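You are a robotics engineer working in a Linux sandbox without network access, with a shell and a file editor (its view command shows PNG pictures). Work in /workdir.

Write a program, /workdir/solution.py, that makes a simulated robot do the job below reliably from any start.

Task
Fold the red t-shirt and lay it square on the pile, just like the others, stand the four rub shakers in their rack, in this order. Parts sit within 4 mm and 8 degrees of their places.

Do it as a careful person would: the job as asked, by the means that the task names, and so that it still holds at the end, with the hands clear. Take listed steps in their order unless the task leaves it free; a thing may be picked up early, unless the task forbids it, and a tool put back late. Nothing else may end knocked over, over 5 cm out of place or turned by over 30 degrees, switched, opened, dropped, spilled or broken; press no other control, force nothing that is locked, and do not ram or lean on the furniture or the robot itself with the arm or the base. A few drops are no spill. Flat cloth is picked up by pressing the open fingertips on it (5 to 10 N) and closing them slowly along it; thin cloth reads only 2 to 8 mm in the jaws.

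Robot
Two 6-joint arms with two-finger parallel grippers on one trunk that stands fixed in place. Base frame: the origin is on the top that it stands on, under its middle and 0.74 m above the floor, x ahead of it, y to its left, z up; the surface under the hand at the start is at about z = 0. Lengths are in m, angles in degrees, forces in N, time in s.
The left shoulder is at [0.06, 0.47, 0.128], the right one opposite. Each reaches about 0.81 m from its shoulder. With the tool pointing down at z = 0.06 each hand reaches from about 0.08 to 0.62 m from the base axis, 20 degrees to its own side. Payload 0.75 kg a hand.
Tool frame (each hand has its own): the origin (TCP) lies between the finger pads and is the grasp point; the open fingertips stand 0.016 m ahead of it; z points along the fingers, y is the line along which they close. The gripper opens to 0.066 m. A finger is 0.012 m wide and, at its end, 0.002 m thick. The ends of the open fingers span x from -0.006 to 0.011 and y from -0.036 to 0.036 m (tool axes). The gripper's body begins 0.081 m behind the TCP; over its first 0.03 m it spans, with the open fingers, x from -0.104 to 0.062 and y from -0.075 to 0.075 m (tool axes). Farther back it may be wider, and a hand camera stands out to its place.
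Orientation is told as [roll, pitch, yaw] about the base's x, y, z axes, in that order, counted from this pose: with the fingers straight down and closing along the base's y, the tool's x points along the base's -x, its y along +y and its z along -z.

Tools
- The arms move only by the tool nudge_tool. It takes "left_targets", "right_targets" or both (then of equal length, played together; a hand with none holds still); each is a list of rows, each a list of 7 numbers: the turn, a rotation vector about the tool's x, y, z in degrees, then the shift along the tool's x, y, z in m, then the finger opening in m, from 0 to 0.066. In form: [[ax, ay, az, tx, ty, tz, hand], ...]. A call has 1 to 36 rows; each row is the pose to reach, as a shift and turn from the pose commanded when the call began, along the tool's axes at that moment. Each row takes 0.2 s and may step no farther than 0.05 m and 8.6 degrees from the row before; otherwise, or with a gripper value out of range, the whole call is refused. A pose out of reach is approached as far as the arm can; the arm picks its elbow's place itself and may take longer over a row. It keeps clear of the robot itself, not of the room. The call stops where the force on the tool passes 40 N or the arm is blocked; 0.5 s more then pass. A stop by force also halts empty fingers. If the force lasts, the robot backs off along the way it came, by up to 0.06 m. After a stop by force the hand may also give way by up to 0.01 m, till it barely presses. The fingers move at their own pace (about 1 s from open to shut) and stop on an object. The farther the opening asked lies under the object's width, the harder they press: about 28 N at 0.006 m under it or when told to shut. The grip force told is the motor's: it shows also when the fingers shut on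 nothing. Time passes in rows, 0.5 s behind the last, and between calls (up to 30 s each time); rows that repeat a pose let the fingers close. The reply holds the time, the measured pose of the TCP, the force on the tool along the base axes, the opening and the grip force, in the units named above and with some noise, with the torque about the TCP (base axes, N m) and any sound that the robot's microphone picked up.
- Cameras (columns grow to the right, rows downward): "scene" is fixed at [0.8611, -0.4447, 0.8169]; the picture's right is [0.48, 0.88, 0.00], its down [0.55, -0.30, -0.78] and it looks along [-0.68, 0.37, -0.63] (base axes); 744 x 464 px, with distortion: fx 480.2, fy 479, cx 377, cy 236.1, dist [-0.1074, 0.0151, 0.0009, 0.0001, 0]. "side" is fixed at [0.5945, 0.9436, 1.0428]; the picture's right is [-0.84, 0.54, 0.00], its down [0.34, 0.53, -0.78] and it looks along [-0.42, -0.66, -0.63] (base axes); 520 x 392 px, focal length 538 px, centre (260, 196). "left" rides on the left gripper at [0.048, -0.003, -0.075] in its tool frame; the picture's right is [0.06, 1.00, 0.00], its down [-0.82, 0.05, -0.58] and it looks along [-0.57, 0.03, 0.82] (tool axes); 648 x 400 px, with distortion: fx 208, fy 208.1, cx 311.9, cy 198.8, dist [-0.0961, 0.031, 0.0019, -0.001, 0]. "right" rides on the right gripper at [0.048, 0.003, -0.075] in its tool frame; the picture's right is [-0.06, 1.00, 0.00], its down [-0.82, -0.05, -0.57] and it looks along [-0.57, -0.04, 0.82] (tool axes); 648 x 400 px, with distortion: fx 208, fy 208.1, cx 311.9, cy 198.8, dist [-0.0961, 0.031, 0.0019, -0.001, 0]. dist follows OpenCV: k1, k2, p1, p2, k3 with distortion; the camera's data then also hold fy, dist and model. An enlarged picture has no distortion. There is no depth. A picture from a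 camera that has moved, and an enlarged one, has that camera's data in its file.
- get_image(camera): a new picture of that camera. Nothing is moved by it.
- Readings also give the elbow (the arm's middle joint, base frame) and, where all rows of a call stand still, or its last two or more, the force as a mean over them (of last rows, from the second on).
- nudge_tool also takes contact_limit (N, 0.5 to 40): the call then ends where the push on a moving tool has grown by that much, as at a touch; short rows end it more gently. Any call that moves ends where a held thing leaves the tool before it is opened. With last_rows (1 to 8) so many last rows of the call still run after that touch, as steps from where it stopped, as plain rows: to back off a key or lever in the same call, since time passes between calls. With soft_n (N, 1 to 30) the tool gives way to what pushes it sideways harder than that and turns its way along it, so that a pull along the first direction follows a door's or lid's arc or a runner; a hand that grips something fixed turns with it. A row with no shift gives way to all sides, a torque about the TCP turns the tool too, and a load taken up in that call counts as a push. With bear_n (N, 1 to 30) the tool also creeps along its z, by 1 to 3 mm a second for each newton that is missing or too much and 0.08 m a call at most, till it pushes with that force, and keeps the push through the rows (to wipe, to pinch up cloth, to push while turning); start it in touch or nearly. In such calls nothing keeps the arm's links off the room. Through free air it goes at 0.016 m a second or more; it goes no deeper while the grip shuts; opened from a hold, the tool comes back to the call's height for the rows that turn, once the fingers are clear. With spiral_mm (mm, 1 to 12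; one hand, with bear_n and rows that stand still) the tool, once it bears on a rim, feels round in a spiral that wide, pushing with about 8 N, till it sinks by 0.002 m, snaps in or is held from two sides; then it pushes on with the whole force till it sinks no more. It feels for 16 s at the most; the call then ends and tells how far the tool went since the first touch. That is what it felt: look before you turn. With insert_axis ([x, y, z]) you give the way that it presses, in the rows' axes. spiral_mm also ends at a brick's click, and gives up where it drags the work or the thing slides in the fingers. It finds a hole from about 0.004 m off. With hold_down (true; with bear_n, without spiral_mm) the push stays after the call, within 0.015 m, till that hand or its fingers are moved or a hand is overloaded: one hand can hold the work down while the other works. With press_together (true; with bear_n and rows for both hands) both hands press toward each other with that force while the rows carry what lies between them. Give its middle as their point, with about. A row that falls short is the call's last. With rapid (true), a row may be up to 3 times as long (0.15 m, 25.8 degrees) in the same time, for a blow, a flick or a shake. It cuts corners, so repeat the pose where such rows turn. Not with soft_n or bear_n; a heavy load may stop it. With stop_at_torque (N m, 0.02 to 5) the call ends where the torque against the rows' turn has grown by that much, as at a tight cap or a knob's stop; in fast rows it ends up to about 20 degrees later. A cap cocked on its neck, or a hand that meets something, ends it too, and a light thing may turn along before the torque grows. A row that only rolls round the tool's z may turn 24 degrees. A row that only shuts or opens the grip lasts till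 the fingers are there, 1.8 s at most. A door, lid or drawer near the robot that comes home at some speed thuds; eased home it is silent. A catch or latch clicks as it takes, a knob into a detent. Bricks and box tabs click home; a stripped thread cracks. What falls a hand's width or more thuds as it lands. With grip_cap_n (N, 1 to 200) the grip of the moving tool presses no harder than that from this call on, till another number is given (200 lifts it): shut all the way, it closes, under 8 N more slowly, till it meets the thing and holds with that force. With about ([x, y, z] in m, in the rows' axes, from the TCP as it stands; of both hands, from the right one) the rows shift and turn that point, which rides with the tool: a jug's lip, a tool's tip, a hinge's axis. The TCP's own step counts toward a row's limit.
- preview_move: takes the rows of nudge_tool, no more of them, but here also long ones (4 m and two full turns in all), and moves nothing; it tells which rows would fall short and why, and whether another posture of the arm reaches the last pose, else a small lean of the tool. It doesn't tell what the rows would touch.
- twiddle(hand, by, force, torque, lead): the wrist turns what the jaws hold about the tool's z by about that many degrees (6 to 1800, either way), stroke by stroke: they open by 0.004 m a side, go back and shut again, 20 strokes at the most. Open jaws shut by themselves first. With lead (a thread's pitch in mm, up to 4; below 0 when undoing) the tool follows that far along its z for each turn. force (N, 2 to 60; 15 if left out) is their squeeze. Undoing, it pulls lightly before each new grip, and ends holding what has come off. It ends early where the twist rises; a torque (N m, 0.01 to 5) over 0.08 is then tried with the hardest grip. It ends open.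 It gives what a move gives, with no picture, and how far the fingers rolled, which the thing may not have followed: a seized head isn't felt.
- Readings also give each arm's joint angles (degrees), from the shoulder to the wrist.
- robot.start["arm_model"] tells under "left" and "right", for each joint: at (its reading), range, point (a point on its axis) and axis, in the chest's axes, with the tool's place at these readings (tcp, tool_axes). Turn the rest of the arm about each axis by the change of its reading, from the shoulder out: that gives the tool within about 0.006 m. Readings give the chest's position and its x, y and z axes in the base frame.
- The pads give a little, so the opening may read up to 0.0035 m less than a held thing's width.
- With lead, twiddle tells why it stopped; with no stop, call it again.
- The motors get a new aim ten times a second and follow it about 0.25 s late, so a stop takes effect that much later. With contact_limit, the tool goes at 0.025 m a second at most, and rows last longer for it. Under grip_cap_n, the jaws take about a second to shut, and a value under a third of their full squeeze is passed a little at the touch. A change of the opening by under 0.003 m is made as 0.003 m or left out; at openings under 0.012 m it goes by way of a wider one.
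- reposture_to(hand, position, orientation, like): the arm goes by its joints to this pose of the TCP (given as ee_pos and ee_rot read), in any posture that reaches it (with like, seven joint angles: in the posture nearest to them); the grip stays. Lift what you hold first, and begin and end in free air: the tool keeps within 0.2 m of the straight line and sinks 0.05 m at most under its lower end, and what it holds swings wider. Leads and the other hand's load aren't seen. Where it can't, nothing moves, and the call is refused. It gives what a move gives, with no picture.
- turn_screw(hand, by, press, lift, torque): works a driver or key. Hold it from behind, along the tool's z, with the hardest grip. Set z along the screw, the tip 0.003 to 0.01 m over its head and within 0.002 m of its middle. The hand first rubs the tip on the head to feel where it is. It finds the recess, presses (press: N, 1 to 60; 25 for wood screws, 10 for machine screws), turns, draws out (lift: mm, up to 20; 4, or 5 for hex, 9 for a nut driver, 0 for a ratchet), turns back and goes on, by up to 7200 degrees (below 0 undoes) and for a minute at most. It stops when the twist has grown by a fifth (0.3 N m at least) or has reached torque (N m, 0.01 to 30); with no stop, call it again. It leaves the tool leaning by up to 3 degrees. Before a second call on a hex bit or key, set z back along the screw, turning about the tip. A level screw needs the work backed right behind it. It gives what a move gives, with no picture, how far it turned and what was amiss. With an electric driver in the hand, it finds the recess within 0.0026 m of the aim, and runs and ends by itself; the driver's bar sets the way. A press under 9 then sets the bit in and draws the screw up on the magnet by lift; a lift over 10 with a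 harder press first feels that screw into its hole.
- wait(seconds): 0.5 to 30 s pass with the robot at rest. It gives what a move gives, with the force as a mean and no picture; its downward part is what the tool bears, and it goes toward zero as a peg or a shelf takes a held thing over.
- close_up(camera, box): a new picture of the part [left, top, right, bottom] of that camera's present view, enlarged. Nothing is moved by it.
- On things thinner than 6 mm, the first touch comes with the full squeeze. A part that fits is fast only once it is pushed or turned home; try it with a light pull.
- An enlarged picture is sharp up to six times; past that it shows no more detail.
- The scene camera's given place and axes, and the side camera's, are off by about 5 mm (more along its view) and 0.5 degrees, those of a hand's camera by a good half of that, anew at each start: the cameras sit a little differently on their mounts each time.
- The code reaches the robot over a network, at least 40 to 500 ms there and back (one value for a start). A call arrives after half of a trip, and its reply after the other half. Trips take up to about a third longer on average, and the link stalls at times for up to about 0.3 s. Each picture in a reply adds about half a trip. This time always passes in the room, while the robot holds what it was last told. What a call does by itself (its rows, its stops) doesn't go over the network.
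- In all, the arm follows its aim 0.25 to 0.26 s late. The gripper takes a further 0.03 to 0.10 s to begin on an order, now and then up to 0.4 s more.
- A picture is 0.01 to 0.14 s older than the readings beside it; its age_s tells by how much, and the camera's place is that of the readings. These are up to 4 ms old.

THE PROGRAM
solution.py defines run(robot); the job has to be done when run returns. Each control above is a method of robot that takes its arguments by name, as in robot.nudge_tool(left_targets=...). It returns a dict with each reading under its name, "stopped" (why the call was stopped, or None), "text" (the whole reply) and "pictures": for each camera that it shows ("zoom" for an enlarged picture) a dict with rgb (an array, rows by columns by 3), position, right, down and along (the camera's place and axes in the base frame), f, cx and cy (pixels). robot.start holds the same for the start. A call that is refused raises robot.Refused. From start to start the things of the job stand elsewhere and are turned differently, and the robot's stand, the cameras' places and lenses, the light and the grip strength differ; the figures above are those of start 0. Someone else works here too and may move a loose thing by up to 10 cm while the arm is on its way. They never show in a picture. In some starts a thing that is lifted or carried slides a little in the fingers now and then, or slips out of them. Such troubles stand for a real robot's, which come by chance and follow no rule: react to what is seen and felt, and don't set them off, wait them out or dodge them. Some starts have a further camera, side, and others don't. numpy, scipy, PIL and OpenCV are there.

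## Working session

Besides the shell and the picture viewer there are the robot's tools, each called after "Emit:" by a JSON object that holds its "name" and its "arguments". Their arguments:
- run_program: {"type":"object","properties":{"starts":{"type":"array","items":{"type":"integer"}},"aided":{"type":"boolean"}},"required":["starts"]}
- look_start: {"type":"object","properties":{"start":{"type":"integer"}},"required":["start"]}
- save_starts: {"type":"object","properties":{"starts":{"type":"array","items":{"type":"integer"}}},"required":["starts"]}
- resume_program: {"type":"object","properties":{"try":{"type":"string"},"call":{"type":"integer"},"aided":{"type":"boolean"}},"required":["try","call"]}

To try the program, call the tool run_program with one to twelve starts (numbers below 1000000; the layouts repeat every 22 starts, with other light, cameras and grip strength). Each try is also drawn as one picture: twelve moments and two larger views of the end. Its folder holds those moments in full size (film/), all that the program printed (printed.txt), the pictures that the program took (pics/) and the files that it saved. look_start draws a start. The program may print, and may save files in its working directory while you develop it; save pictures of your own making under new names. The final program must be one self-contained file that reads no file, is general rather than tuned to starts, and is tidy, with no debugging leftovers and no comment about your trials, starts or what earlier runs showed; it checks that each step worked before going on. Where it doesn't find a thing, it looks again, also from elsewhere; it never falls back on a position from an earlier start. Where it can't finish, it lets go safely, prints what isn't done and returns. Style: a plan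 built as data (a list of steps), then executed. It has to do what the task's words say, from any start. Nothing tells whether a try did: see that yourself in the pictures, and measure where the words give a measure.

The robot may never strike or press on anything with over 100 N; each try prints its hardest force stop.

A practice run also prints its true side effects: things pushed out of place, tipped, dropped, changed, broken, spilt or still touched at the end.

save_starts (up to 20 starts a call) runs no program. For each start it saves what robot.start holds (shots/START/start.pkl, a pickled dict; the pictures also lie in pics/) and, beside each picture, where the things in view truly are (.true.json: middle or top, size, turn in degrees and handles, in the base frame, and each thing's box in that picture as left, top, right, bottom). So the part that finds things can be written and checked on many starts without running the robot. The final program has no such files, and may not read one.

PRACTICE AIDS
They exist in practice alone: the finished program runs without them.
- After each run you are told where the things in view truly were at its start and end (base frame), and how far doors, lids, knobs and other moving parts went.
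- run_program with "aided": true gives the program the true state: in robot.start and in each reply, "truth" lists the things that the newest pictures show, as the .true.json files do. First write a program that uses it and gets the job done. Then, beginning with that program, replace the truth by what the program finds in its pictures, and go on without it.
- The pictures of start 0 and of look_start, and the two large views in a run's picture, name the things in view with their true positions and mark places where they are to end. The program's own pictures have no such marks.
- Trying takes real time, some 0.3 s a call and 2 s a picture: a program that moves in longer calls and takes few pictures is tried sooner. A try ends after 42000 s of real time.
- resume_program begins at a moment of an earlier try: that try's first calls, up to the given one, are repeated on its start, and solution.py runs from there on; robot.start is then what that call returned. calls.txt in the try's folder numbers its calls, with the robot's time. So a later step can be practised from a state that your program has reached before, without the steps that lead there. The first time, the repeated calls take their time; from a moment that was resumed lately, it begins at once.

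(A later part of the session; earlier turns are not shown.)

```bash
cd /workdir/dev; cat a_geom.py b_arm.py c_view.py
```

```text
"""Fold the t-shirt onto the pile, then stand the four rub shakers in their rack.

Lengths are in metres and angles in degrees, except joint angles, which are in
radians. A pose is a 4x4 matrix in the base frame. A "true" pose is a reading
corrected by the arm's error model, which is fitted from pictures at the outset.
"""
from dataclasses import dataclass
from functools import partial
from itertools import product
from typing import Callable

import cv2
import numpy as np
from scipy.spatial.transform import Rotation

X, Y, Z = np.eye(3)
HANDS = ("left", "right")
SIDE = {"left": 1, "right": -1}
FINGERS_DOWN = np.diag([-1.0, 1.0, -1.0])
FINGERTIP = 0.016          # the fingertips stand this far ahead of the TCP
WIDE_OPEN = 0.066
TRAVEL_HEIGHT = 0.17       # an empty hand clears everything on the table


class Mishap(Exception):
    """Something is not as expected; a fresh look and another try may put it right."""


# ---------------------------------------------------------------- geometry

def unit(vector):
    return np.asarray(vector, float) / (np.linalg.norm(vector) + 1e-12)


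def turn(axis, degrees):
    return Rotation.from_rotvec(np.asarray(axis, float) * np.radians(degrees)).as_matrix()


def turn_between(first, second):
    """Rotation vector, in the first pose's axes, that leads to the second pose."""
    return Rotation.from_matrix(first[:3, :3].T @ second[:3, :3]).as_rotvec(degrees=True)


def heading(degrees):
    return turn(Z, degrees) @ X


def bearing(vector):
    return float(np.degrees(np.arctan2(vector[1], vector[0])))


def gap(first, second):
    """Distance of two points as seen from above."""
    return float(np.linalg.norm(first[:2] - second[:2]))


def wrap(degrees):
    return (degrees + 180.0) % 360.0 - 180.0


def at_height(point, height):
    return np.array([point[0], point[1], height])


def pose(position, rotation):
    matrix = np.eye(4)
    matrix[:3, :3], matrix[:3, 3] = rotation, position
    return matrix


def shifted(matrix, shift):
    return pose(matrix[:3, 3] + shift, matrix[:3, :3])


def blend(first, second, share):
    rotation = first[:3, :3] @ turn(turn_between(first, second), share)
    return pose(first[:3, 3] + share * (second[:3, 3] - first[:3, 3]), rotation)


def pointing_down(yaw, lean=0.0, toward=0.0):
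    """Tool rotation with the fingers leaning from straight down toward a bearing."""
    return turn(heading(toward - 90.0), lean) @ turn(Z, yaw) @ FINGERS_DOWN


def tip_pose(tip, rotation):
    return pose(tip - FINGERTIP * rotation[:, 2], rotation)


def tip_of(matrix):
    return matrix[:3, 3] + FINGERTIP * matrix[:3, 2]


@dataclass
class Frame:
    """A place and direction on the table: u runs along the bearing, v to its left."""
    origin: np.ndarray
    yaw: float

    def point(self, u, v, z=0.0):
        return at_height(self.origin, z) + turn(Z, self.yaw) @ [u, v, 0.0]

    def local(self, points):
        return (np.asarray(points)[..., :2] - self.origin[:2]) @ turn(Z, self.yaw)[:2, :2]

    def world(self, points, z=0.0):
        flat = np.asarray(points) @ turn(Z, self.yaw)[:2, :2].T + self.origin[:2]
        return np.concatenate([flat, np.full(flat.shape[:-1] + (1,), z)], -1)

    def toward(self, other, share):
        return Frame(self.origin + share * (other.origin - self.origin), self.yaw + share * (other.yaw - self.yaw))

    def is_near(self, other, distance, degrees):
        return gap(self.origin, other.origin) < distance and abs(wrap(self.yaw - other.yaw)) < degrees


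# ---------------------------------------------------------------- one arm

class Arm:
    """Kinematics of one arm, with its sag, its friction and the error of its readings.

    The joints are: swing about the vertical, dip of the upper arm, bend of the
    elbow, roll of the forearm, pitch of the wrist and spin of the tool.
    """

    AXES = (Z, Y, Y, X, Y, X)
    TOOL = np.array([[0.0, 0.0, 1.0], [0.0, 1.0, 0.0], [-1.0, 0.0, 0.0]])
    CLEAR_SIGHT = unit([-0.11, 0.0, 0.99])                    # middle of what the fingers don't hide
    LOWEST = np.radians([-150, -175, 22, -100, 12, -168])
    HIGHEST = np.radians([150, -11, 162, 100, 120, 168])
    SAG = np.radians([0, 0.085, 0.16, 0.9, 0.3, 0])           # per N m of gravity
    FRICTION = np.radians([0.23, 0.42, 0.48, 0.1, 0.1, 0.3])
    LEANS = sorted(range(-15, 50), key=abs)                   # outward, the smallest first
    # Spread of: joint offsets, flex under gravity, camera shift, camera turn.
    ERROR_SPREAD = np.r_[np.radians([1.5, 1.5, 1.5, 3.5, 2.5, 2.5, 0.1, 0.15, 0.6, 0.5]),
                         [0.0022] * 3, np.radians([0.25] * 3)]

    def __init__(self, model, chest):
        points = np.array(model["point"])
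        self.shoulder = points[1] + chest
        self.upper = np.linalg.norm(points[3] - points[1])
        self.fore = np.linalg.norm(points[5] - points[3])
        self.hand = np.linalg.norm(np.array(model["tcp"]) - points[5])
        self.error = np.zeros(len(self.ERROR_SPREAD))
        self.mount = None            # told pose of the hand camera in the tool's frame
        self.read = None             # last reading of the TCP
        self.sent = None             # pose that the motors were last told, in readings' terms
        self.aim = None              # true pose that the arm was last sent to
        self.lag = np.zeros(6)       # side of its friction band that each joint is on
        self.grip = WIDE_OPEN

    def chain(self, joints):
        """Point and axis of each joint, and the pose of the TCP."""
        place, rotation, points, axes = self.shoulder, np.eye(3), [], []
        for axis, angle, link in zip(self.AXES, joints, (0, self.upper, self.fore, 0, 0, self.hand)):
            points.append(place)
            axes.append(rotation @ axis)
            rotation = rotation @ cv2.Rodrigues(axis * angle)[0]
            place = place + link * rotation[:, 0]
        return np.array(points), np.array(axes), pose(place, rotation @ self.TOOL)

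    def joints(self, target):
        """Joint angles, elbow up, for a pose; the arm is stretched if it is too far."""
        wrist = target[:3, 3] - self.hand * target[:3, 2] - self.shoulder
        span = np.linalg.norm(wrist)
        cosine = (span ** 2 - self.upper ** 2 - self.fore ** 2) / (2 * self.upper * self.fore)
        bend = np.arccos(np.clip(cosine, -1, 1))
        swing = np.arctan2(wrist[1], wrist[0])
        dip = -np.arcsin(wrist[2] / span) - np.arctan2(self.fore * np.sin(bend),
                                                        self.upper + self.fore * np.cos(bend))
        forearm = turn(Z, np.degrees(swing)) @ turn(Y, np.degrees(dip + bend))
        rest = forearm.T @ target[:3, :3] @ self.TOOL.T
        return np.array([swing, dip, bend, np.arctan2(rest[1, 0], -rest[2, 0]),
                         np.arccos(np.clip(rest[0, 0], -1, 1)), np.arctan2(rest[0, 1], rest[0, 2])])

    def gravity(self, joints):
        """Rough torque of the arm's weight about each joint."""
        points, axes, tool = self.chain(joints)
        weights = ((7.8, (points[1] + points[2]) / 2, 1), (6.9, (points[2] + points[4]) / 2, 2),
                   (2.0, points[4], 4), (6.9, (tool @ [-0.015, 0, -0.11, 1])[:3], 5))
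        torque = np.zeros(6)
        for weight, centre, last in weights:
            lever = centre - points[:last + 1]
            torque[:last + 1] += weight * (lever[:, 0] * axes[:last + 1, 1] - lever[:, 1] * axes[:last + 1, 0])
        return torque

    def misreading(self, joints, error=None):
        error = self.error if error is None else error
        return error[:6] + np.r_[0, error[6:10], 0] * self.gravity(joints)

    def true_pose(self, read=None, error=None):
        joints = self.joints(self.read if read is None else read)
        return self.chain(joints + self.misreading(joints, error))[2]

    def true_camera(self, told, error=None):
        """True pose of the hand camera, given the pose that came with its picture."""
        error = self.error if error is None else error
        mount = pose(self.mount[:3, 3] + error[10:13], cv2.Rodrigues(error[13:])[0] @ self.mount[:3, :3])
        return self.true_pose(told @ np.linalg.inv(self.mount), error) @ mount

    def motor_joints(self, target):
        """Joint angles that the motors must be told to bring the TCP to a true pose."""
        joints = self.joints(target)
        return joints - self.misreading(joints) - self.SAG * self.gravity(joints)

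    def reaches(self, target):
        true, told = self.joints(target), self.motor_joints(target)
        return bool(true[2] > self.LOWEST[2] and (told > self.LOWEST).all() and (told < self.HIGHEST).all())

    def outward(self, point):
        return bearing(point - self.shoulder)

    def distance(self, point):
        return gap(point, self.shoulder)

    def upright(self, tip, rotation):
        """Fingertip pose, leaning no more than it takes to be within reach."""
        for lean in self.LEANS:
            target = tip_pose(tip, turn(heading(self.outward(tip) - 90.0), lean) @ rotation)
            if self.reaches(target):
                return target
        raise Mishap(f"the place {np.round(tip, 2)} is out of reach")

    def level_jaws(self, tip, rotation):
        """Fingertip pose within reach, leaning only about the line along which the fingers close."""
        way = np.sign(np.cross(rotation[:, 1], rotation[:, 2]) @ heading(self.outward(tip)))
        for lean in self.LEANS:
            target = tip_pose(tip, rotation @ turn(Y, way * lean))
            if self.reaches(target) and self.reaches(shifted(target, 0.02 * Z)):
                return target
        raise Mishap(f"the place {np.round(tip, 2)} is out of reach")

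    def viewpoint(self, target, distance, rotation):
        """Pose from which the hand camera sees a point past the fingers, leaning as reach demands."""
        for lean in np.arange(0.0, 60.0, 2.0):
            leaning = turn(heading(self.outward(target) - 90.0), lean) @ rotation
            place = pose(target - leaning @ (distance * self.CLEAR_SIGHT + self.mount[:3, 3]), leaning)
            if self.reaches(place):
                return place
        raise Mishap(f"the place {np.round(target, 2)} cannot be looked at")


# ---------------------------------------------------------------- the robot

class Rig:
    """The robot's controls, in true base-frame poses."""

    ROWS_PER_CALL = 36
    ROW_TURN = 7.0

    def __init__(self, robot):
        self.robot = robot
        start = robot.start
        self.arms = {hand: Arm(start["arm_model"][hand], np.array(start["chest position"]))
                     for hand in HANDS}
        self.fixed_cameras = [name for name in start["pictures"] if name not in HANDS]
        self.note(start)
        for hand, arm in self.arms.items():
            arm.mount = np.linalg.inv(arm.read) @ View(start["pictures"][hand]).told
            self.resume_from_reading(hand)

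    def note(self, reply):
        self.reply = reply
        for hand, arm in self.arms.items():
            rotation = Rotation.from_euler("xyz", reply[hand + "_ee_rot"], degrees=True).as_matrix()
            arm.read = pose(reply[hand + "_ee_pos"], rotation @ FINGERS_DOWN)

    def opening(self, hand):
        return self.reply[hand + "_gripper_width"]

    def where(self, hand):
        return self.arms[hand].true_pose()

    def nearer_hand(self, point):
        return min(HANDS, key=lambda hand: self.arms[hand].distance(point))

    def look(self, camera):
        picture = self.robot.get_image(camera=camera)["pictures"][camera]
        return View(picture, self.arms.get(camera))

    def play(self, rows, **options):
        """Play rows of (true pose, opening) for each hand; False if the robot stopped early."""
        orders = {hand: self._orders(self.arms[hand], rows[hand]) for hand in rows}
        total = len(next(iter(rows.values())))
        done = 0
        while done < total:
            count = min(self._rows_that_fit(self.arms[hand], orders[hand][done:]) for hand in rows)
            targets = {hand + "_targets": [self._row(self.arms[hand], *order)
                                           for order in orders[hand][done:done + count]] for hand in rows}
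            try:
                self.note(self.robot.nudge_tool(**targets, **options))
            except self.robot.Refused as refusal:
                raise Mishap(f"a move was refused: {refusal}") from refusal
            done += count
            fell_short = any("out of reach" in key for key in self.reply)
            for hand in rows:
                arm = self.arms[hand]
                (arm.sent, arm.grip), arm.aim = orders[hand][done - 1], rows[hand][done - 1][0]
                if self.reply["stopped"] or fell_short:
                    self.resume_from_reading(hand)
            if self.reply["stopped"] or fell_short:
                return False
        return True

    @staticmethod
    def _orders(arm, rows):
        """Motor poses for rows of true poses, each joint led by its friction."""
        orders, before = [], arm.motor_joints(arm.aim)
        for target, grip in rows:
            joints = arm.motor_joints(target)
            arm.lag = np.clip(arm.lag + (joints - before) / np.radians(0.15), -1, 1)
            orders.append((arm.chain(joints + arm.lag * arm.FRICTION)[2], grip))
            before = joints
        return orders

    def _rows_that_fit(self, arm, orders):
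        for count, (target, _) in enumerate(orders[:self.ROWS_PER_CALL]):
            if np.linalg.norm(turn_between(arm.sent, target)) > 160:
                return count
        return min(len(orders), self.ROWS_PER_CALL)

    @staticmethod
    def _row(arm, target, grip):
        shift = arm.sent[:3, :3].T @ (target[:3, 3] - arm.sent[:3, 3])
        return [*turn_between(arm.sent, target).tolist(), *shift.tolist(), float(grip)]

    def resume_from_reading(self, hand):
        """Take the arm's reading as its aim, after the robot has changed the aim by itself."""
        arm = self.arms[hand]
        arm.aim = arm.true_pose()
        arm.sent = arm.chain(arm.motor_joints(arm.aim) + arm.lag * arm.FRICTION)[2]

    def rows(self, start, waypoints, step):
        """Rows for each hand along straight lines through waypoints of (pose, opening)."""
        rows = {hand: [] for hand in waypoints}
        before = dict(start)
        for leg in zip(*waypoints.values()):
            after = dict(zip(waypoints, leg))
            count = max(max(np.linalg.norm(after[hand][0][:3, 3] - before[hand][0][:3, 3]) / step,
                            np.linalg.norm(turn_between(before[hand][0], after[hand][0])) / self.ROW_TURN, 1)
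                        for hand in rows)
            for share in np.linspace(0, 1, int(np.ceil(count)) + 1)[1:]:
                for hand in rows:
                    (first, was), (second, grip) = before[hand], after[hand]
                    rows[hand].append((blend(first, second, share), was + share * (grip - was)))
            before = after
        return rows

    def follow(self, paths, step=0.03, grip=None, **options):
        """Move hands together along straight lines through their lists of poses."""
        for hand in paths:
            self.resume_from_reading(hand)
        start = {hand: (self.arms[hand].aim, self.arms[hand].grip) for hand in paths}
        waypoints = {hand: [(target, self.arms[hand].grip if grip is None else grip) for target in path]
                     for hand, path in paths.items()}
        return self.play(self.rows(start, waypoints, step), **options)

    def set_grip(self, hands, openings, **options):
        """Keep the hands still while their fingers go through a list of openings."""
        return self.play({hand: [(self.arms[hand].aim, grip) for grip in openings] for hand in hands}, **options)

    def settle(self, targets, tolerance=0.002, tries=3):
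        """Correct what friction has left between the hands and their target poses."""
        for _ in range(tries):
            off = {hand: [target] for hand, target in targets.items()
                   if np.linalg.norm(self.where(hand)[:3, 3] - target[:3, 3]) > tolerance
                   or np.linalg.norm(turn_between(self.where(hand), target)) > 1.2}
            if not off:
                return
            self.follow(off, step=0.01)

    def travel(self, targets, height=TRAVEL_HEIGHT, grip=None):
        """Rise to a clear height, swing over by the joints and come down to the target poses."""
        paths = {}
        for hand, target in targets.items():
            arm = self.arms[hand]
            first, last = (self._raised(arm, end, height) for end in (arm.true_pose(), target))
            over = np.linspace(arm.joints(first), arm.joints(last), 25)
            paths[hand] = [arm.true_pose()] + [arm.chain(joints)[2] for joints in over] + [target]
        paths = {hand: self.even_steps(path) for hand, path in paths.items()}
        longest = max(map(len, paths.values()))
        paths = {hand: path + path[-1:] * (longest - len(path)) for hand, path in paths.items()}
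        if not self.follow(paths, step=0.04, grip=grip) and any(
                np.linalg.norm((self.where(hand) - target)[:3, 3]) > 0.02 for hand, target in targets.items()):
            raise Mishap(f"a move was cut short: {self.reply['stopped'] or 'out of reach'}")

    def rest(self, *hands):
        """Take hands up and back, each in front of its own shoulder."""
        places = {hand: pose(at_height(self.arms[hand].shoulder + 0.25 * X, 0.3), FINGERS_DOWN) for hand in hands}
        away = {hand: place for hand, place in places.items() if not np.allclose(self.arms[hand].aim, place)}
        if away:
            self.travel(away, grip=WIDE_OPEN)

    def make_room_for(self, hand):
        self.rest(*(other for other in HANDS if other != hand))

    def let_go(self):
        """Set down whatever a hand still holds, open both and take them away."""
        for hand, arm in self.arms.items():
            if arm.grip == 0 and self.opening(hand) > 0.02:
                here = self.where(hand)
                self.follow({hand: [shifted(here, (0.02 - here[2, 3]) * Z)]}, step=0.004, contact_limit=7)
            if arm.grip == 0:
                self.resume_from_reading(hand)
                self.set_grip([hand], [WIDE_OPEN])
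        self.rest(*HANDS)

    @staticmethod
    def _raised(arm, start, height):
        tip = tip_of(start)
        return start if tip[2] >= height else arm.upright(at_height(tip, height), start[:3, :3])

    def even_steps(self, path):
        """The same path, in as few poses as the limits of a row allow."""
        effort = np.cumsum([0] + [max(np.linalg.norm(b[:3, 3] - a[:3, 3]) / 0.036,
                                      np.linalg.norm(turn_between(a, b)) / (self.ROW_TURN - 0.3), 1e-6)
                                  for a, b in zip(path, path[1:])])
        marks = np.interp(np.linspace(0, effort[-1], int(effort[-1]) + 2)[1:], effort, np.arange(len(path)))
        legs = np.minimum(marks.astype(int), len(path) - 2)
        return [blend(path[leg], path[leg + 1], mark - leg) for leg, mark in zip(legs, marks)]


# ---------------------------------------------------------------- pictures

OUT_OF_SIGHT = -1000.0     # pixel coordinate of a point that a camera does not face


class View:
    """One picture with its camera, and its colours measured against the table's."""

    def __init__(self, picture, arm=None):
        self.arm = arm
        self.rgb = np.asarray(picture["rgb"])
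        axes = np.array([picture["right"], picture["down"], picture["along"]], float).T
        self.told = pose(picture["position"], Rotation.from_matrix(axes).as_matrix())
        self.focal = np.array([picture["f"], picture.get("fy") or picture["f"]], float)
        self.centre = np.array([picture["cx"], picture["cy"]], float) - 0.5
        self.lens = np.array(picture.get("dist") if picture.get("dist") is not None else np.zeros(5), float)
        self.pose = arm.true_camera(self.told) if arm else self.told
        self.colour = cv2.GaussianBlur(self.rgb.astype(np.float32), (0, 0), 0.8) + 2
        relative = np.log(self.colour / self._table_colour())
        self.light = relative[..., 1]
        self.redness = relative[..., 0] - relative[..., 1]
        self.blueness = relative[..., 2] - relative[..., 1]
        self.warmth = np.exp(self.light) * (np.exp(self.redness) - 0.75 * np.exp(self.blueness))
        self.kinds = np.stack([self.orange(), self.black(), self.table(), self.red()], -1).astype(np.float32)

    def _table_colour(self):
        """The commonest bright, pale colour where the camera looks at the table's plane."""
        grid = np.stack(np.meshgrid(np.arange(-0.1, 0.5, 0.008), np.arange(-0.7, 0.7, 0.008), [0.0]), -1)
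        seen = self.sample(self.colour, grid[:, :, 0]).reshape(-1, 3)
        seen = seen[np.isfinite(seen[:, 0])]
        for pixels in (seen, self.colour.reshape(-1, 3)[::17]):
            pale = pixels[(pixels[:, 0] < 1.28 * pixels[:, 1]) & (pixels[:, 1] > 75)]
            if len(pale) > 30:
                return np.median(pale[pale[:, 1] >= np.percentile(pale[:, 1], 35)], 0)
        return np.array([165.0, 153.0, 132.0], np.float32)

    def project(self, points):
        """Pixels of base-frame points."""
        local = (np.asarray(points) - self.pose[:3, 3]) @ self.pose[:3, :3]
        x, y = np.moveaxis(local[..., :2] / np.maximum(local[..., 2:], 1e-4), -1, 0)
        k1, k2, p1, p2, k3 = self.lens
        square = np.minimum(x * x + y * y, 5.0)
        radial = 1 + square * (k1 + square * (k2 + square * k3))
        bent = np.stack([x * radial + 2 * p1 * x * y + p2 * (square + 2 * x * x),
                         y * radial + 2 * p2 * x * y + p1 * (square + 2 * y * y)], -1)
        return np.where((square < 5.0)[..., None], bent * self.focal + self.centre, OUT_OF_SIGHT)

    def rays(self, pixels):
        """Directions, in the camera's axes and of depth 1, through pixels."""
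        bent = (np.asarray(pixels, float) - self.centre) / self.focal
        k1, k2, p1, p2, k3 = self.lens
        x, y = bent.T
        for _ in range(12):
            square = x * x + y * y
            radial = 1 + square * (k1 + square * (k2 + square * k3))
            x, y = ((bent[:, 0] - 2 * p1 * x * y - p2 * (square + 2 * x * x)) / radial,
                    (bent[:, 1] - 2 * p2 * x * y - p1 * (square + 2 * y * y)) / radial)
        return np.stack([x, y, np.ones(len(x))], -1)

    def on_plane(self, rays, height):
        """Where rays meet a level plane, and at what depth."""
        directions = rays @ self.pose[:3, :3].T
        depth = (height - self.pose[2, 3]) / np.minimum(directions[:, 2], -0.02)
        return self.pose[:3, 3] + directions * depth[:, None], depth

    def sample(self, image, points):
        """Values of an image at a two-dimensional array of points; NaN out of sight."""
        pixels = self.project(points).astype(np.float32)
        return cv2.remap(np.asarray(image, np.float32), pixels[..., 0], pixels[..., 1], cv2.INTER_LINEAR,
                         borderMode=cv2.BORDER_CONSTANT, borderValue=(np.nan,) * 4)

    def red(self):
        return (self.redness > 0.33) & (self.blueness > -0.13) & (self.colour[..., 0] > 35)

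    def cloth(self):
        return self.red() | self.yellow()

    def brown(self):
        return (self.redness > 0.12) & (self.blueness < -0.05 - 0.13 * self.redness) & (self.light < -0.35)

    def orange(self):
        return self.brown() & (self.redness > 0.31)

    def yellow(self):
        return (self.redness > 0.05) & (self.blueness < -0.45) & (self.light > -0.3)

    def dark(self):
        return (self.redness < 0.14) & (self.light < np.where(self.blueness > 0.07, -0.3, -0.6))

    def black(self):
        """Dark by its own colour, unlike wood in deep shade."""
        return self.dark() & (self.warmth < 0.09)

    def table(self):
        return (abs(self.redness) < 0.14) & (self.blueness > -0.15) & (self.light > -0.55) & ~self.dark()

    def outline(self, inside, contrast, outside):
        """Sub-pixel points where one region borders on another; the contrast is high inside."""
        inside = cv2.morphologyEx(inside.astype(np.uint8), cv2.MORPH_OPEN, np.ones((3, 3)))
        contours = [c[::2, 0] for c in cv2.findContours(inside, cv2.RETR_LIST, cv2.CHAIN_APPROX_NONE)[0]
                    if len(c) > 40]
        if not contours:
            return np.zeros((0, 2))
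        points = np.vstack(contours)
        slope = np.gradient(cv2.GaussianBlur(inside.astype(np.float32), (0, 0), 1.5))
        normals = -np.stack([slope[axis][points[:, 1], points[:, 0]] for axis in (1, 0)], -1)
        normals /= np.linalg.norm(normals, axis=1, keepdims=True) + 1e-9
        across = (points[:, None] + np.arange(-4, 4.1, 0.5)[:, None] * normals[:, None]).astype(np.float32)
        profile, within, beyond = (cv2.remap(image.astype(np.float32), across[..., 0], across[..., 1], cv2.INTER_LINEAR)
                                   for image in (contrast, inside, outside))
        drop = profile[:, :1] - profile[:, -1:]
        edge = 0.5 * np.clip((profile - profile[:, -1:]) / np.maximum(drop, 1e-3), 0, 1).sum(1) - 3.65
        good = (within[:, 0] > 0.9) & (beyond[:, -1] > 0.9) & (drop[:, 0] > 8)
        return (points + edge[:, None] * normals)[good]
```

```bash
cd /workdir/dev; cat d_cal.py e_cloth.py f_find.py
```

```text
# ---------------------------------------------------------------- the flat shirt, and calibration on it

# Half of the garment's pattern: u runs from the back of the neck to the hem, v across.
HALF_PATTERN = np.array([
    (-0.0015, 0.0), (-0.0025, 0.0147), (-0.0047, 0.0263), (-0.0083, 0.0377), (-0.0142, 0.0464),
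    (-0.0149, 0.0513), (-0.0049, 0.0619), (0.0204, 0.1221), (0.0315, 0.1486), (0.0527, 0.189),
    (0.0842, 0.2408), (0.1695, 0.1868), (0.152, 0.1505), (0.3861, 0.1497)])
PATTERN = np.vstack([HALF_PATTERN, (HALF_PATTERN * [1, -1])[:0:-1]])
CLOTH_HEIGHT = 0.003


def to_outline(points, corners):
    """Signed distance of points from a polygon (positive outside), and its normals there."""
    sides = np.roll(corners, -1, 0) - corners
    normals = np.stack([-sides[:, 1], sides[:, 0]], -1) / np.linalg.norm(sides, axis=1, keepdims=True)
    offsets = points[:, None] - corners
    offsets = offsets - np.clip((offsets * sides).sum(2) / (sides ** 2).sum(1), 0, 1)[..., None] * sides
    outward = (offsets * normals).sum(2)
    nearest = (np.linalg.norm(offsets, axis=2) - 1e-6 * abs(outward)).argmin(1)
    each = np.arange(len(points))
    return np.linalg.norm(offsets[each, nearest], axis=1) * np.sign(outward[each, nearest]), normals[nearest]


def rectangle(length, width):
    return np.array([(-1, -1), (-1, 1), (1, 1), (1, -1)]) * [length / 2, width / 2]


def spot(views, colour, corners, height, wanted=lambda points: 1.0, yaw=0.0):
    """Rough frame of a flat thing, by laying its outline over what has its colour; or None."""
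    cell = 0.008
    xs, ys = np.arange(-0.1, 0.7, cell), np.arange(-0.7, 0.7, cell)
    grid = np.stack(np.meshgrid(xs, ys, [height], indexing="ij"), -1)[:, :, 0]
    weights = np.array([0.4 if view.arm else 1.0 for view in views])
    votes = sum(np.nan_to_num(view.sample(1.0 * colour(view) - view.table(), grid)) * weight
                for view, weight in zip(views, weights / min(weights.sum(), 1)))
    votes = (np.clip(votes, -1, 1) * wanted(grid)).astype(np.float32)
    span = np.arange(-40, 41) * cell
    around = np.stack(np.meshgrid(span, span, indexing="ij"), -1)
    middle = (corners.min(0) + corners.max(0)) / 2
    best = (0.0, None)
    for angle in yaw + np.arange(-45.0, 46.0, 3.0):
        distance = to_outline(Frame(np.zeros(3), angle).local(around).reshape(-1, 2) + middle, corners)[0]
        stencil = np.where(distance < 0, 1.0, np.where(distance < 0.04, -1.0, 0.0)).reshape(around.shape[:2])
        match = cv2.filter2D(votes, -1, stencil.astype(np.float32), borderType=cv2.BORDER_CONSTANT)
        row, column = np.unravel_index(match.argmax(), match.shape)
        if match[row, column] / abs(stencil).sum() > best[0]:
            origin = Frame(grid[row, column], angle).point(*-middle)
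            best = (match[row, column] / abs(stencil).sum(), Frame(origin, angle))
    return best[1] if best[0] > 0.3 else None


def cloth_rays(view, seeds, hidden=(), ground=View.table):
    """Rays through the points where the piece of cloth that covers some seed points borders on a ground.
    The part of the picture that the hidden points span is left out."""
    cloth = cv2.morphologyEx(view.cloth().astype(np.uint8), cv2.MORPH_OPEN, np.ones((3, 3)))
    span = view.project(np.reshape(hidden, (-1, 3))).astype(np.int32)
    span = span[span[:, 0] > OUT_OF_SIGHT]
    if len(span):
        cv2.fillConvexPoly(cloth, cv2.convexHull(span), 0)
    pieces = [contour for contour in cv2.findContours(cloth, cv2.RETR_EXTERNAL, cv2.CHAIN_APPROX_SIMPLE)[0]
              if any(cv2.pointPolygonTest(contour, pixel, False) > 0 for pixel in view.project(seeds).tolist())]
    piece = cv2.drawContours(np.zeros_like(cloth), pieces, -1, 1, cv2.FILLED)
    return view.rays(view.outline(piece, view.colour[..., 0] - view.colour[..., 1], ground(view)))


def outline_misfit(view, rays, shirt):
    """Pixel distances of rays from the shirt's pattern, with their slopes in the camera's
    shift and turn and in the shirt's shift and turn."""
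    points, depth = view.on_plane(rays, CLOTH_HEIGHT)
    distance, normals = to_outline(shirt.local(points), PATTERN)
    normals = normals @ turn(Z, shirt.yaw)[:2, :2].T
    sight = points - view.pose[:3, 3]
    planes = np.c_[normals, -(sight[:, :2] * normals).sum(1) / sight[:, 2]]
    scale = view.focal[0] / depth / np.linalg.norm((planes @ view.pose[:3, :3])[:, :2], axis=1)
    lever = points - shirt.origin
    by_shirt = -np.c_[normals, lever[:, 0] * normals[:, 1] - lever[:, 1] * normals[:, 0]]
    misfit = (distance - 0.0012 * abs(planes[:, 2])) * scale
    return misfit, np.c_[planes, np.cross(sight, planes)] * scale[:, None], by_shirt * scale[:, None]


def camera_slopes(view):
    """How a hand camera shifts and turns with each term of its arm's error."""
    slopes = []
    for nudge in np.eye(len(view.arm.error)) * 1e-4:
        moved = view.arm.true_camera(view.told, view.arm.error + nudge)
        spin = Rotation.from_matrix(moved[:3, :3] @ view.pose[:3, :3].T).as_rotvec()
        slopes.append(np.r_[moved[:3, 3] - view.pose[:3, 3], spin] / 1e-4)
    return np.array(slopes).T


def calibrate(arms, views, shirt):
    """Fit both arms' errors and the shirt's frame to the shirt's outline in hand-camera views.

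    Returns the frame and, for each arm, the share of outline points that fit.
    """
    size = len(Arm.ERROR_SPREAD)
    prior = np.diag(1 / np.r_[np.tile(Arm.ERROR_SPREAD, len(arms)), 0.05, 0.05, 0.2] ** 2)
    wobble = np.diag(1 / np.r_[[0.0006] * 3, [np.radians(0.12)] * 3] ** 2)
    sightings = []
    for view in views:
        rays = cloth_rays(view, shirt.world(PATTERN * 0.7 + [0.05, 0]))
        points, depth = view.on_plane(rays, CLOTH_HEIGHT)
        near = (to_outline(shirt.local(points), PATTERN)[0] < 0.03 + 0.15 * depth) & (depth < 0.75)
        sightings.append((view, rays[near], arms.index(view.arm), camera_slopes(view)))
    for reach in (25, 18, 12, 9, 6, 4, 3, 2, 1.5, 1, 1, 1):
        normal = prior.copy()
        pull = prior @ np.r_[np.concatenate([arm.error for arm in arms]), 0, 0, 0]
        fitting = [[] for _ in arms]
        for view, rays, index, slopes in sightings:
            misfit, by_camera, by_shirt = outline_misfit(view, rays, shirt)
            fitting[index].extend(abs(misfit) < 2.5)
            jacobian = np.zeros((len(rays), len(prior)))
            jacobian[:, index * size:(index + 1) * size], jacobian[:, -3:] = by_camera @ slopes, by_shirt
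            weight = 0.1 / reach ** 2 / (1 + (misfit / reach) ** 2) ** 2
            # Each view may be off by a little play of its own, which is eliminated here.
            coupling = jacobian.T @ (by_camera * weight[:, None])
            own = coupling @ np.linalg.inv(by_camera.T @ (by_camera * weight[:, None]) + wobble)
            normal += jacobian.T @ (jacobian * weight[:, None]) - own @ coupling.T
            pull += jacobian.T @ (weight * misfit) - own @ by_camera.T @ (weight * misfit)
        change = -np.linalg.solve(normal, pull)
        for index, arm in enumerate(arms):
            arm.error = arm.error + change[index * size:(index + 1) * size]
        shirt = Frame(shirt.origin + [change[-3], change[-2], 0], shirt.yaw + np.degrees(change[-1]))
        for view in views:
            view.pose = view.arm.true_camera(view.told)
    return shirt, [float(np.mean(fits)) if len(fits) > 200 else 0.0 for fits in fitting]


# ---------------------------------------------------------------- handling cloth

def look_from_both_sides(rig, frame, u, v, distance, yaw, lean, toward):
    """A picture from each hand, each from its own side of a frame; the right one's place is mirrored."""
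    rig.travel({hand: rig.arms[hand].viewpoint(
        frame.point(u, side * v), distance, pointing_down(frame.yaw + side * yaw, lean, frame.yaw + side * toward))
        for hand, side in SIDE.items()}, grip=WIDE_OPEN)
    return [rig.look(hand) for hand in HANDS]


def cloth_outline(views, middle, height, **options):
    """Outline, in a level plane, of the piece of cloth round a frame's origin."""
    points = []
    for view in views:
        rays = cloth_rays(view, middle.world(rectangle(0.09, 0.09), height), **options)
        seen, depth = view.on_plane(rays, height)
        points.append(seen[depth < 0.7, :2])
    if sum(map(len, points)) < 60:
        raise Mishap("the cloth is not where it was")
    return np.vstack(points)


def track(frame, points, corners, trusted, slack):
    """Move a frame so that the trusted part of a polygon in it meets the outline points, give or take a slack."""
    for reach in (*np.geomspace(0.035, slack, 7), slack):
        local = frame.local(points)
        local = local[trusted(local)]
        distance, normals = to_outline(local, corners)
        slopes = np.c_[normals, local[:, 0] * normals[:, 1] - local[:, 1] * normals[:, 0]]
        weighted = slopes / (1 + (distance[:, None] / reach) ** 2) ** 2
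        u, v, yaw = np.linalg.solve(weighted.T @ slopes + np.diag([0.5, 0.5, 0.02]), weighted.T @ distance)
        frame = Frame(frame.point(u, v), frame.yaw + np.degrees(yaw))
    return frame


def edge(points, axis, near, band, reach=0.05):
    """Where an outline that runs across an axis lies on it, within a band of the other axis."""
    chosen = (abs(points[:, axis] - near) < reach) & (points[:, 1 - axis] > band[0]) & (points[:, 1 - axis] < band[1])
    return float(np.median(points[chosen, axis])) if chosen.sum() > 2 else near


def flame_in(views, frame, height):
    """Where in a frame the flame of a shirt's print shows; None if it doesn't."""
    grid = np.stack(np.meshgrid(*[np.arange(-0.1, 0.1, 0.003)] * 2), -1)
    seen = sum(np.nan_to_num(view.sample(view.yellow(), frame.world(grid, height))) for view in views) > 0.5
    return grid[seen].mean(0) if seen.sum() > 30 else None


def approach_cloth(rig, targets, opening):
    """Bring hands over cloth, and make sure that nobody has moved any of it meanwhile."""
    before = rig.look("scene")
    rig.travel(targets, grip=opening)
    after = rig.look("scene")
    changed = (before.red() & after.table()) | (before.table() & after.red())
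    if cv2.erode(changed.astype(np.uint8), np.ones((3, 3))).sum() > 0.03 * before.red().sum() + 20:
        raise Mishap("the shirt or the pile has been moved")


def holds_cloth(rig, hand):
    return rig.opening(hand) > 0.0008


def pinch(rig, targets, opening, inward):
    """Press the open fingertips on the cloth and close them. A hand that gets none tries again farther in."""
    for _ in range(3):
        hands = list(targets)
        above = {hand: shifted(target, 0.012 * Z) for hand, target in targets.items()}
        approach_cloth(rig, above, opening)
        rig.settle(above)
        rig.follow({hand: [target] for hand, target in targets.items()}, step=0.006)
        bearing_down = dict(bear_n=7, insert_axis=(-targets[hands[0]][2, :3]).tolist())
        rig.set_grip(hands, [opening] * 4, **bearing_down)
        rig.set_grip(hands, [opening * 0.66, opening * 0.33, 0], **bearing_down)
        rig.follow({hand: [shifted(rig.where(hand), 0.018 * Z)] for hand in hands}, step=0.01)
        targets = {hand: shifted(targets[hand], 0.007 * unit(inward[hand]))
                   for hand in hands if not holds_cloth(rig, hand)}
        if not targets:
            return
        opening = min(opening + 0.007, WIDE_OPEN)
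    raise Mishap("the fingers get no hold of the cloth")


def carry_cloth(rig, paths, onward):
    """Take pinched cloth along paths and let go. If a hand loses it, it is laid back where it came from."""
    paths = {hand: [rig.where(hand), *path] for hand, path in paths.items()}
    rig.follow({hand: path[1:] for hand, path in paths.items()}, step=0.018)
    hand, path = next(iter(paths.items()))
    reached = int(np.argmin([np.linalg.norm((rig.where(hand) - place)[:3, 3]) for place in path]))
    if reached == len(path) - 1 and all(holds_cloth(rig, hand) for hand in paths):
        release_cloth(rig, {hand: path[-1] for hand, path in paths.items()}, onward)
        return
    rig.follow({hand: path[max(reached - 1, 0)::-1] for hand, path in paths.items()}, step=0.018)
    release_cloth(rig, {hand: path[0] for hand, path in paths.items()}, -onward)
    raise Mishap("the cloth has slipped from the fingers")


def release_cloth(rig, places, onward):
    """Open the fingers and draw them off the cloth."""
    rig.set_grip(list(places), [0.03])
    rig.follow({hand: [rig.arms[hand].upright(tip_of(place) + 0.015 * onward + rise * Z, place[:3, :3])
                       for rise in (0.0, 0.06)] for hand, place in places.items()}, step=0.02)


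def steer(rig, hand, frames, height, press):
    """Press the open fingertips on the middle of a flat thing and slide it through a list of frames."""
    arm = rig.arms[hand]
    spins = [frame.yaw - arm.outward(frame.origin) for frame in frames]
    offset = (max(spins) + min(spins)) / 2
    path = [arm.upright(frame.point(0, 0, height), pointing_down(frame.yaw - offset)) for frame in frames]
    rig.make_room_for(hand)
    approach_cloth(rig, {hand: shifted(path[0], 0.03 * Z)}, WIDE_OPEN)
    rig.follow({hand: [shifted(path[0], 0.006 * Z)]}, step=0.01)
    bearing_down = dict(bear_n=press, insert_axis=(-arm.read[2, :3]).tolist())
    rig.set_grip([hand], [WIDE_OPEN] * 3, **bearing_down)
    rise = tip_of(rig.where(hand))[2] - height
    rig.follow({hand: [shifted(place, rise * Z) for place in path[1:]]}, step=0.012, **bearing_down)
    rig.follow({hand: [shifted(rig.where(hand), 0.05 * Z)]})


# ---------------------------------------------------------------- finding the shakers

SHAKER_RADIUS, SHAKER_HEIGHT = 0.023, 0.092
RACK_SIDE, RACK_FLOOR, RACK_TOP, RING_PITCH, RING_RADIUS = 0.156, 0.012, 0.028, 0.08, 0.031
EDGE_BIAS = 0.7            # pixels by which blur eats into a dark thing's outline
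# Spots on a shaker: along its axis, toward the camera and sideways, from its middle.
BAND_SPOTS = np.array([(0.025, 0.02, side) for side in (-0.011, 0, 0.011)])
JAR_SPOTS = np.array([(along, 0.018, side) for along in (-0.03, -0.005) for side in (-0.012, 0.012)])
CAP_SPOTS = np.array([(0.04, 0.018, -0.012), (0.04, 0.018, 0.012), (0.046, 0.01, 0), (0.046, -0.008, 0)])
BESIDE_SPOTS = np.array([(along, 0, side) for along in (-0.01, 0.025, 0.043) for side in (-0.035, 0.035)])


@dataclass(eq=False)
class Shaker:
    centre: np.ndarray
    axis: np.ndarray          # from its foot to its cap

    @property
    def stands(self):
        return self.axis[2] > 0.7

    @property
    def pose(self):
        return pose(self.centre, np.eye(3) if self.stands else turn(Z, bearing(self.axis)) @ turn(Y, 90))


def standing_at(foot):
    return Shaker(foot + SHAKER_HEIGHT / 2 * Z, Z)


def shaker_votes(view, centres, axis):
    """How much a view looks like a shaker at each centre: from -1 to 1, and 0 where it is hidden."""
    front = view.pose[:3, 3] - centres
    front = front - np.outer(front @ axis, axis)
    front /= np.linalg.norm(front, axis=1, keepdims=True)
    axes = np.stack([np.broadcast_to(axis, front.shape), front, np.cross(axis, front)], 1)
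    band, jar, cap, beside = (
        np.nan_to_num(view.sample(view.kinds, centres[:, None] + spots @ axes)).mean(1)
        for spots in (BAND_SPOTS, JAR_SPOTS, CAP_SPOTS, BESIDE_SPOTS))
    orange, black, table, red = range(4)
    alike = cap[:, black] * band[:, orange] * (jar[:, orange] + 0.7 * jar[:, table])
    apart = 0.3 + 0.7 * (beside[:, table] + beside[:, red])
    return alike * apart - 0.3 * (cap[:, table] + cap[:, red]) * (band[:, table] + band[:, red])


def spot_shakers(views, floor, known):
    """Rough places of further shakers that the views show, standing or lying, the likeliest first."""
    grid = np.stack(np.meshgrid(np.arange(-0.17, 0.56, 0.006), np.arange(-0.75, 0.75, 0.006), [0.0]), -1)[:, :, 0]
    grid[..., 2] = floor(grid)
    found = []
    for height, odds, axes in ((SHAKER_HEIGHT / 2, 1.0, [Z]), (SHAKER_RADIUS, 0.6, map(heading, range(0, 360, 15)))):
        # Only places that lie beside something orange in two views are worth the work.
        near = sum(cv2.dilate(np.nan_to_num(view.sample(view.orange(), grid + height * Z)), np.ones((11, 11)))
                   for view in views)
        centres = (grid + height * Z)[near > 1.5][:30000]
        for axis in axes if len(centres) else ():
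            votes = odds * sum(shaker_votes(view, centres, axis) for view in views)
            found += [(vote, Shaker(centre, axis)) for vote, centre in zip(votes[votes > 0.35], centres[votes > 0.35])]
    shakers = list(known)
    for _, shaker in sorted(found, key=lambda entry: -entry[0]):
        if all(gap(shaker.centre, other.centre) > 0.052 for other in shakers):
            shakers.append(shaker)
    return shakers[len(known):]


def cap_cover(view, place):
    """Share of the top of the cap that looks black, as it does if a shaker has this pose."""
    spots = np.array([[radius * heading(angle) + SHAKER_HEIGHT / 2 * Z for angle in range(0, 360, 10)]
                      for radius in (0.01, 0.016, 0.02)])
    return float(np.nan_to_num(view.sample(view.black(), spots @ place[:3, :3].T + place[:3, 3])).mean())


def solid_distance(excess):
    """Signed distance from a solid, given by how much points pass its bounds along each of its axes."""
    return np.minimum(excess.max(0), 0) + np.linalg.norm(np.maximum(excess, 0), axis=0)


def to_cylinder(points, radius=SHAKER_RADIUS, height=SHAKER_HEIGHT):
    return solid_distance(np.stack([np.hypot(points[..., 0], points[..., 1]) - radius, abs(points[..., 2]) - height / 2]))


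def to_rack(points):
    plate = abs(points - RACK_FLOOR / 2 * Z) - [RACK_SIDE / 2, RACK_SIDE / 2, RACK_FLOOR / 2]
    ring = np.concatenate([abs(points[..., :2]) - RING_PITCH / 2, points[..., 2:] - RACK_TOP / 2], -1)
    return np.minimum(solid_distance(np.moveaxis(plate, -1, 0)), to_cylinder(ring, RING_RADIUS, RACK_TOP))


def fit_solid(view, pixels, distance_to, place, spreads, axis=Z, reach=0.015):
    """Shift a solid, and turn it about an axis, till the rays through its outline's pixels graze it.

    Returns its pose and the pixels that fit. The spreads say how far each shift and the turn may go.
    """
    rays = view.rays(pixels) @ view.pose[:3, :3].T
    rays /= np.linalg.norm(rays, axis=1, keepdims=True)
    eye, change, fitted = view.pose[:3, 3], np.zeros(4), place
    prior = np.diag(1 / np.square(spreads))
    for share in (1, 0.6, 0.4, 0.25, 0.16, 0.1, 0.07, 0.07, 0.07):
        depths = rays @ (fitted[:3, 3] - eye)
        points = eye + rays[:, None] * (depths[:, None] + np.arange(-0.1, 0.1, 0.001))[..., None]
        local = (points - fitted[:3, 3]) @ fitted[:3, :3]
        local = local[np.arange(len(rays)), distance_to(local).argmin(1)]
        misses = distance_to(local) + EDGE_BIAS * depths / view.focal[0]
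        normals = np.stack([distance_to(local + 5e-4 * way) - distance_to(local - 5e-4 * way) for way in (X, Y, Z)], -1)
        normals = normals @ fitted[:3, :3].T
        normals -= (normals * rays).sum(1, keepdims=True) * rays
        normals /= np.linalg.norm(normals, axis=1, keepdims=True) + 1e-9
        slopes = np.c_[normals, np.radians(np.cross(local @ fitted[:3, :3].T, normals) @ axis)]
        weights = 0.05 / (share * reach) ** 2 * np.maximum(1 - (misses / (2 * share * reach)) ** 2, 0) ** 2
        weighted = slopes * weights[:, None]
        change += np.linalg.solve(weighted.T @ slopes + prior, weighted.T @ misses - prior @ change)
        fitted = pose(place[:3, 3] + change[:3], turn(axis, change[3]) @ place[:3, :3])
        near = abs(misses) < 3 * reach
        pixels, rays, misses = pixels[near], rays[near], misses[near]
    return fitted, pixels[abs(misses) < 0.1 * reach]


def fit_shaker(view, guess, height_spread=0.004):
    """Exact place of a shaker from its outline in a close view; None if too little of that shows."""
    pixels = np.vstack([view.outline(view.black(), -160 * view.warmth, ~view.black()),
                        view.outline(view.orange(), -view.colour[..., 2], view.table())])
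    place, fitting = fit_solid(view, pixels, to_cylinder, guess.pose, [0.02, 0.02, height_spread, 15])
    cap = guess.centre + 0.4 * SHAKER_HEIGHT * guess.axis
    shown = len(fitting) * np.linalg.norm(cap - view.pose[:3, 3]) / (np.pi * SHAKER_RADIUS * view.focal[0])
    return Shaker(place[:3, 3], place[:3, 2]) if shown > 0.3 else None


def fit_rack(view, guess):
    """Exact frame of the rack from its outline in a close view; None if too little of that shows."""
    pixels = view.outline(view.brown(), -view.colour[..., 2], view.table())
    place, fitting = fit_solid(view, pixels, to_rack, pose(guess.origin, turn(Z, guess.yaw)), [0.015, 0.015, 0.003, 8])
    rack = Frame(place[:3, 3], bearing(place[:3, 0]))
    seen = abs(rack.local(view.on_plane(view.rays(fitting), RACK_FLOOR)[0]))
    return rack if min((seen[:, 0] > seen[:, 1]).sum(), (seen[:, 0] < seen[:, 1]).sum()) >= 10 else None
```

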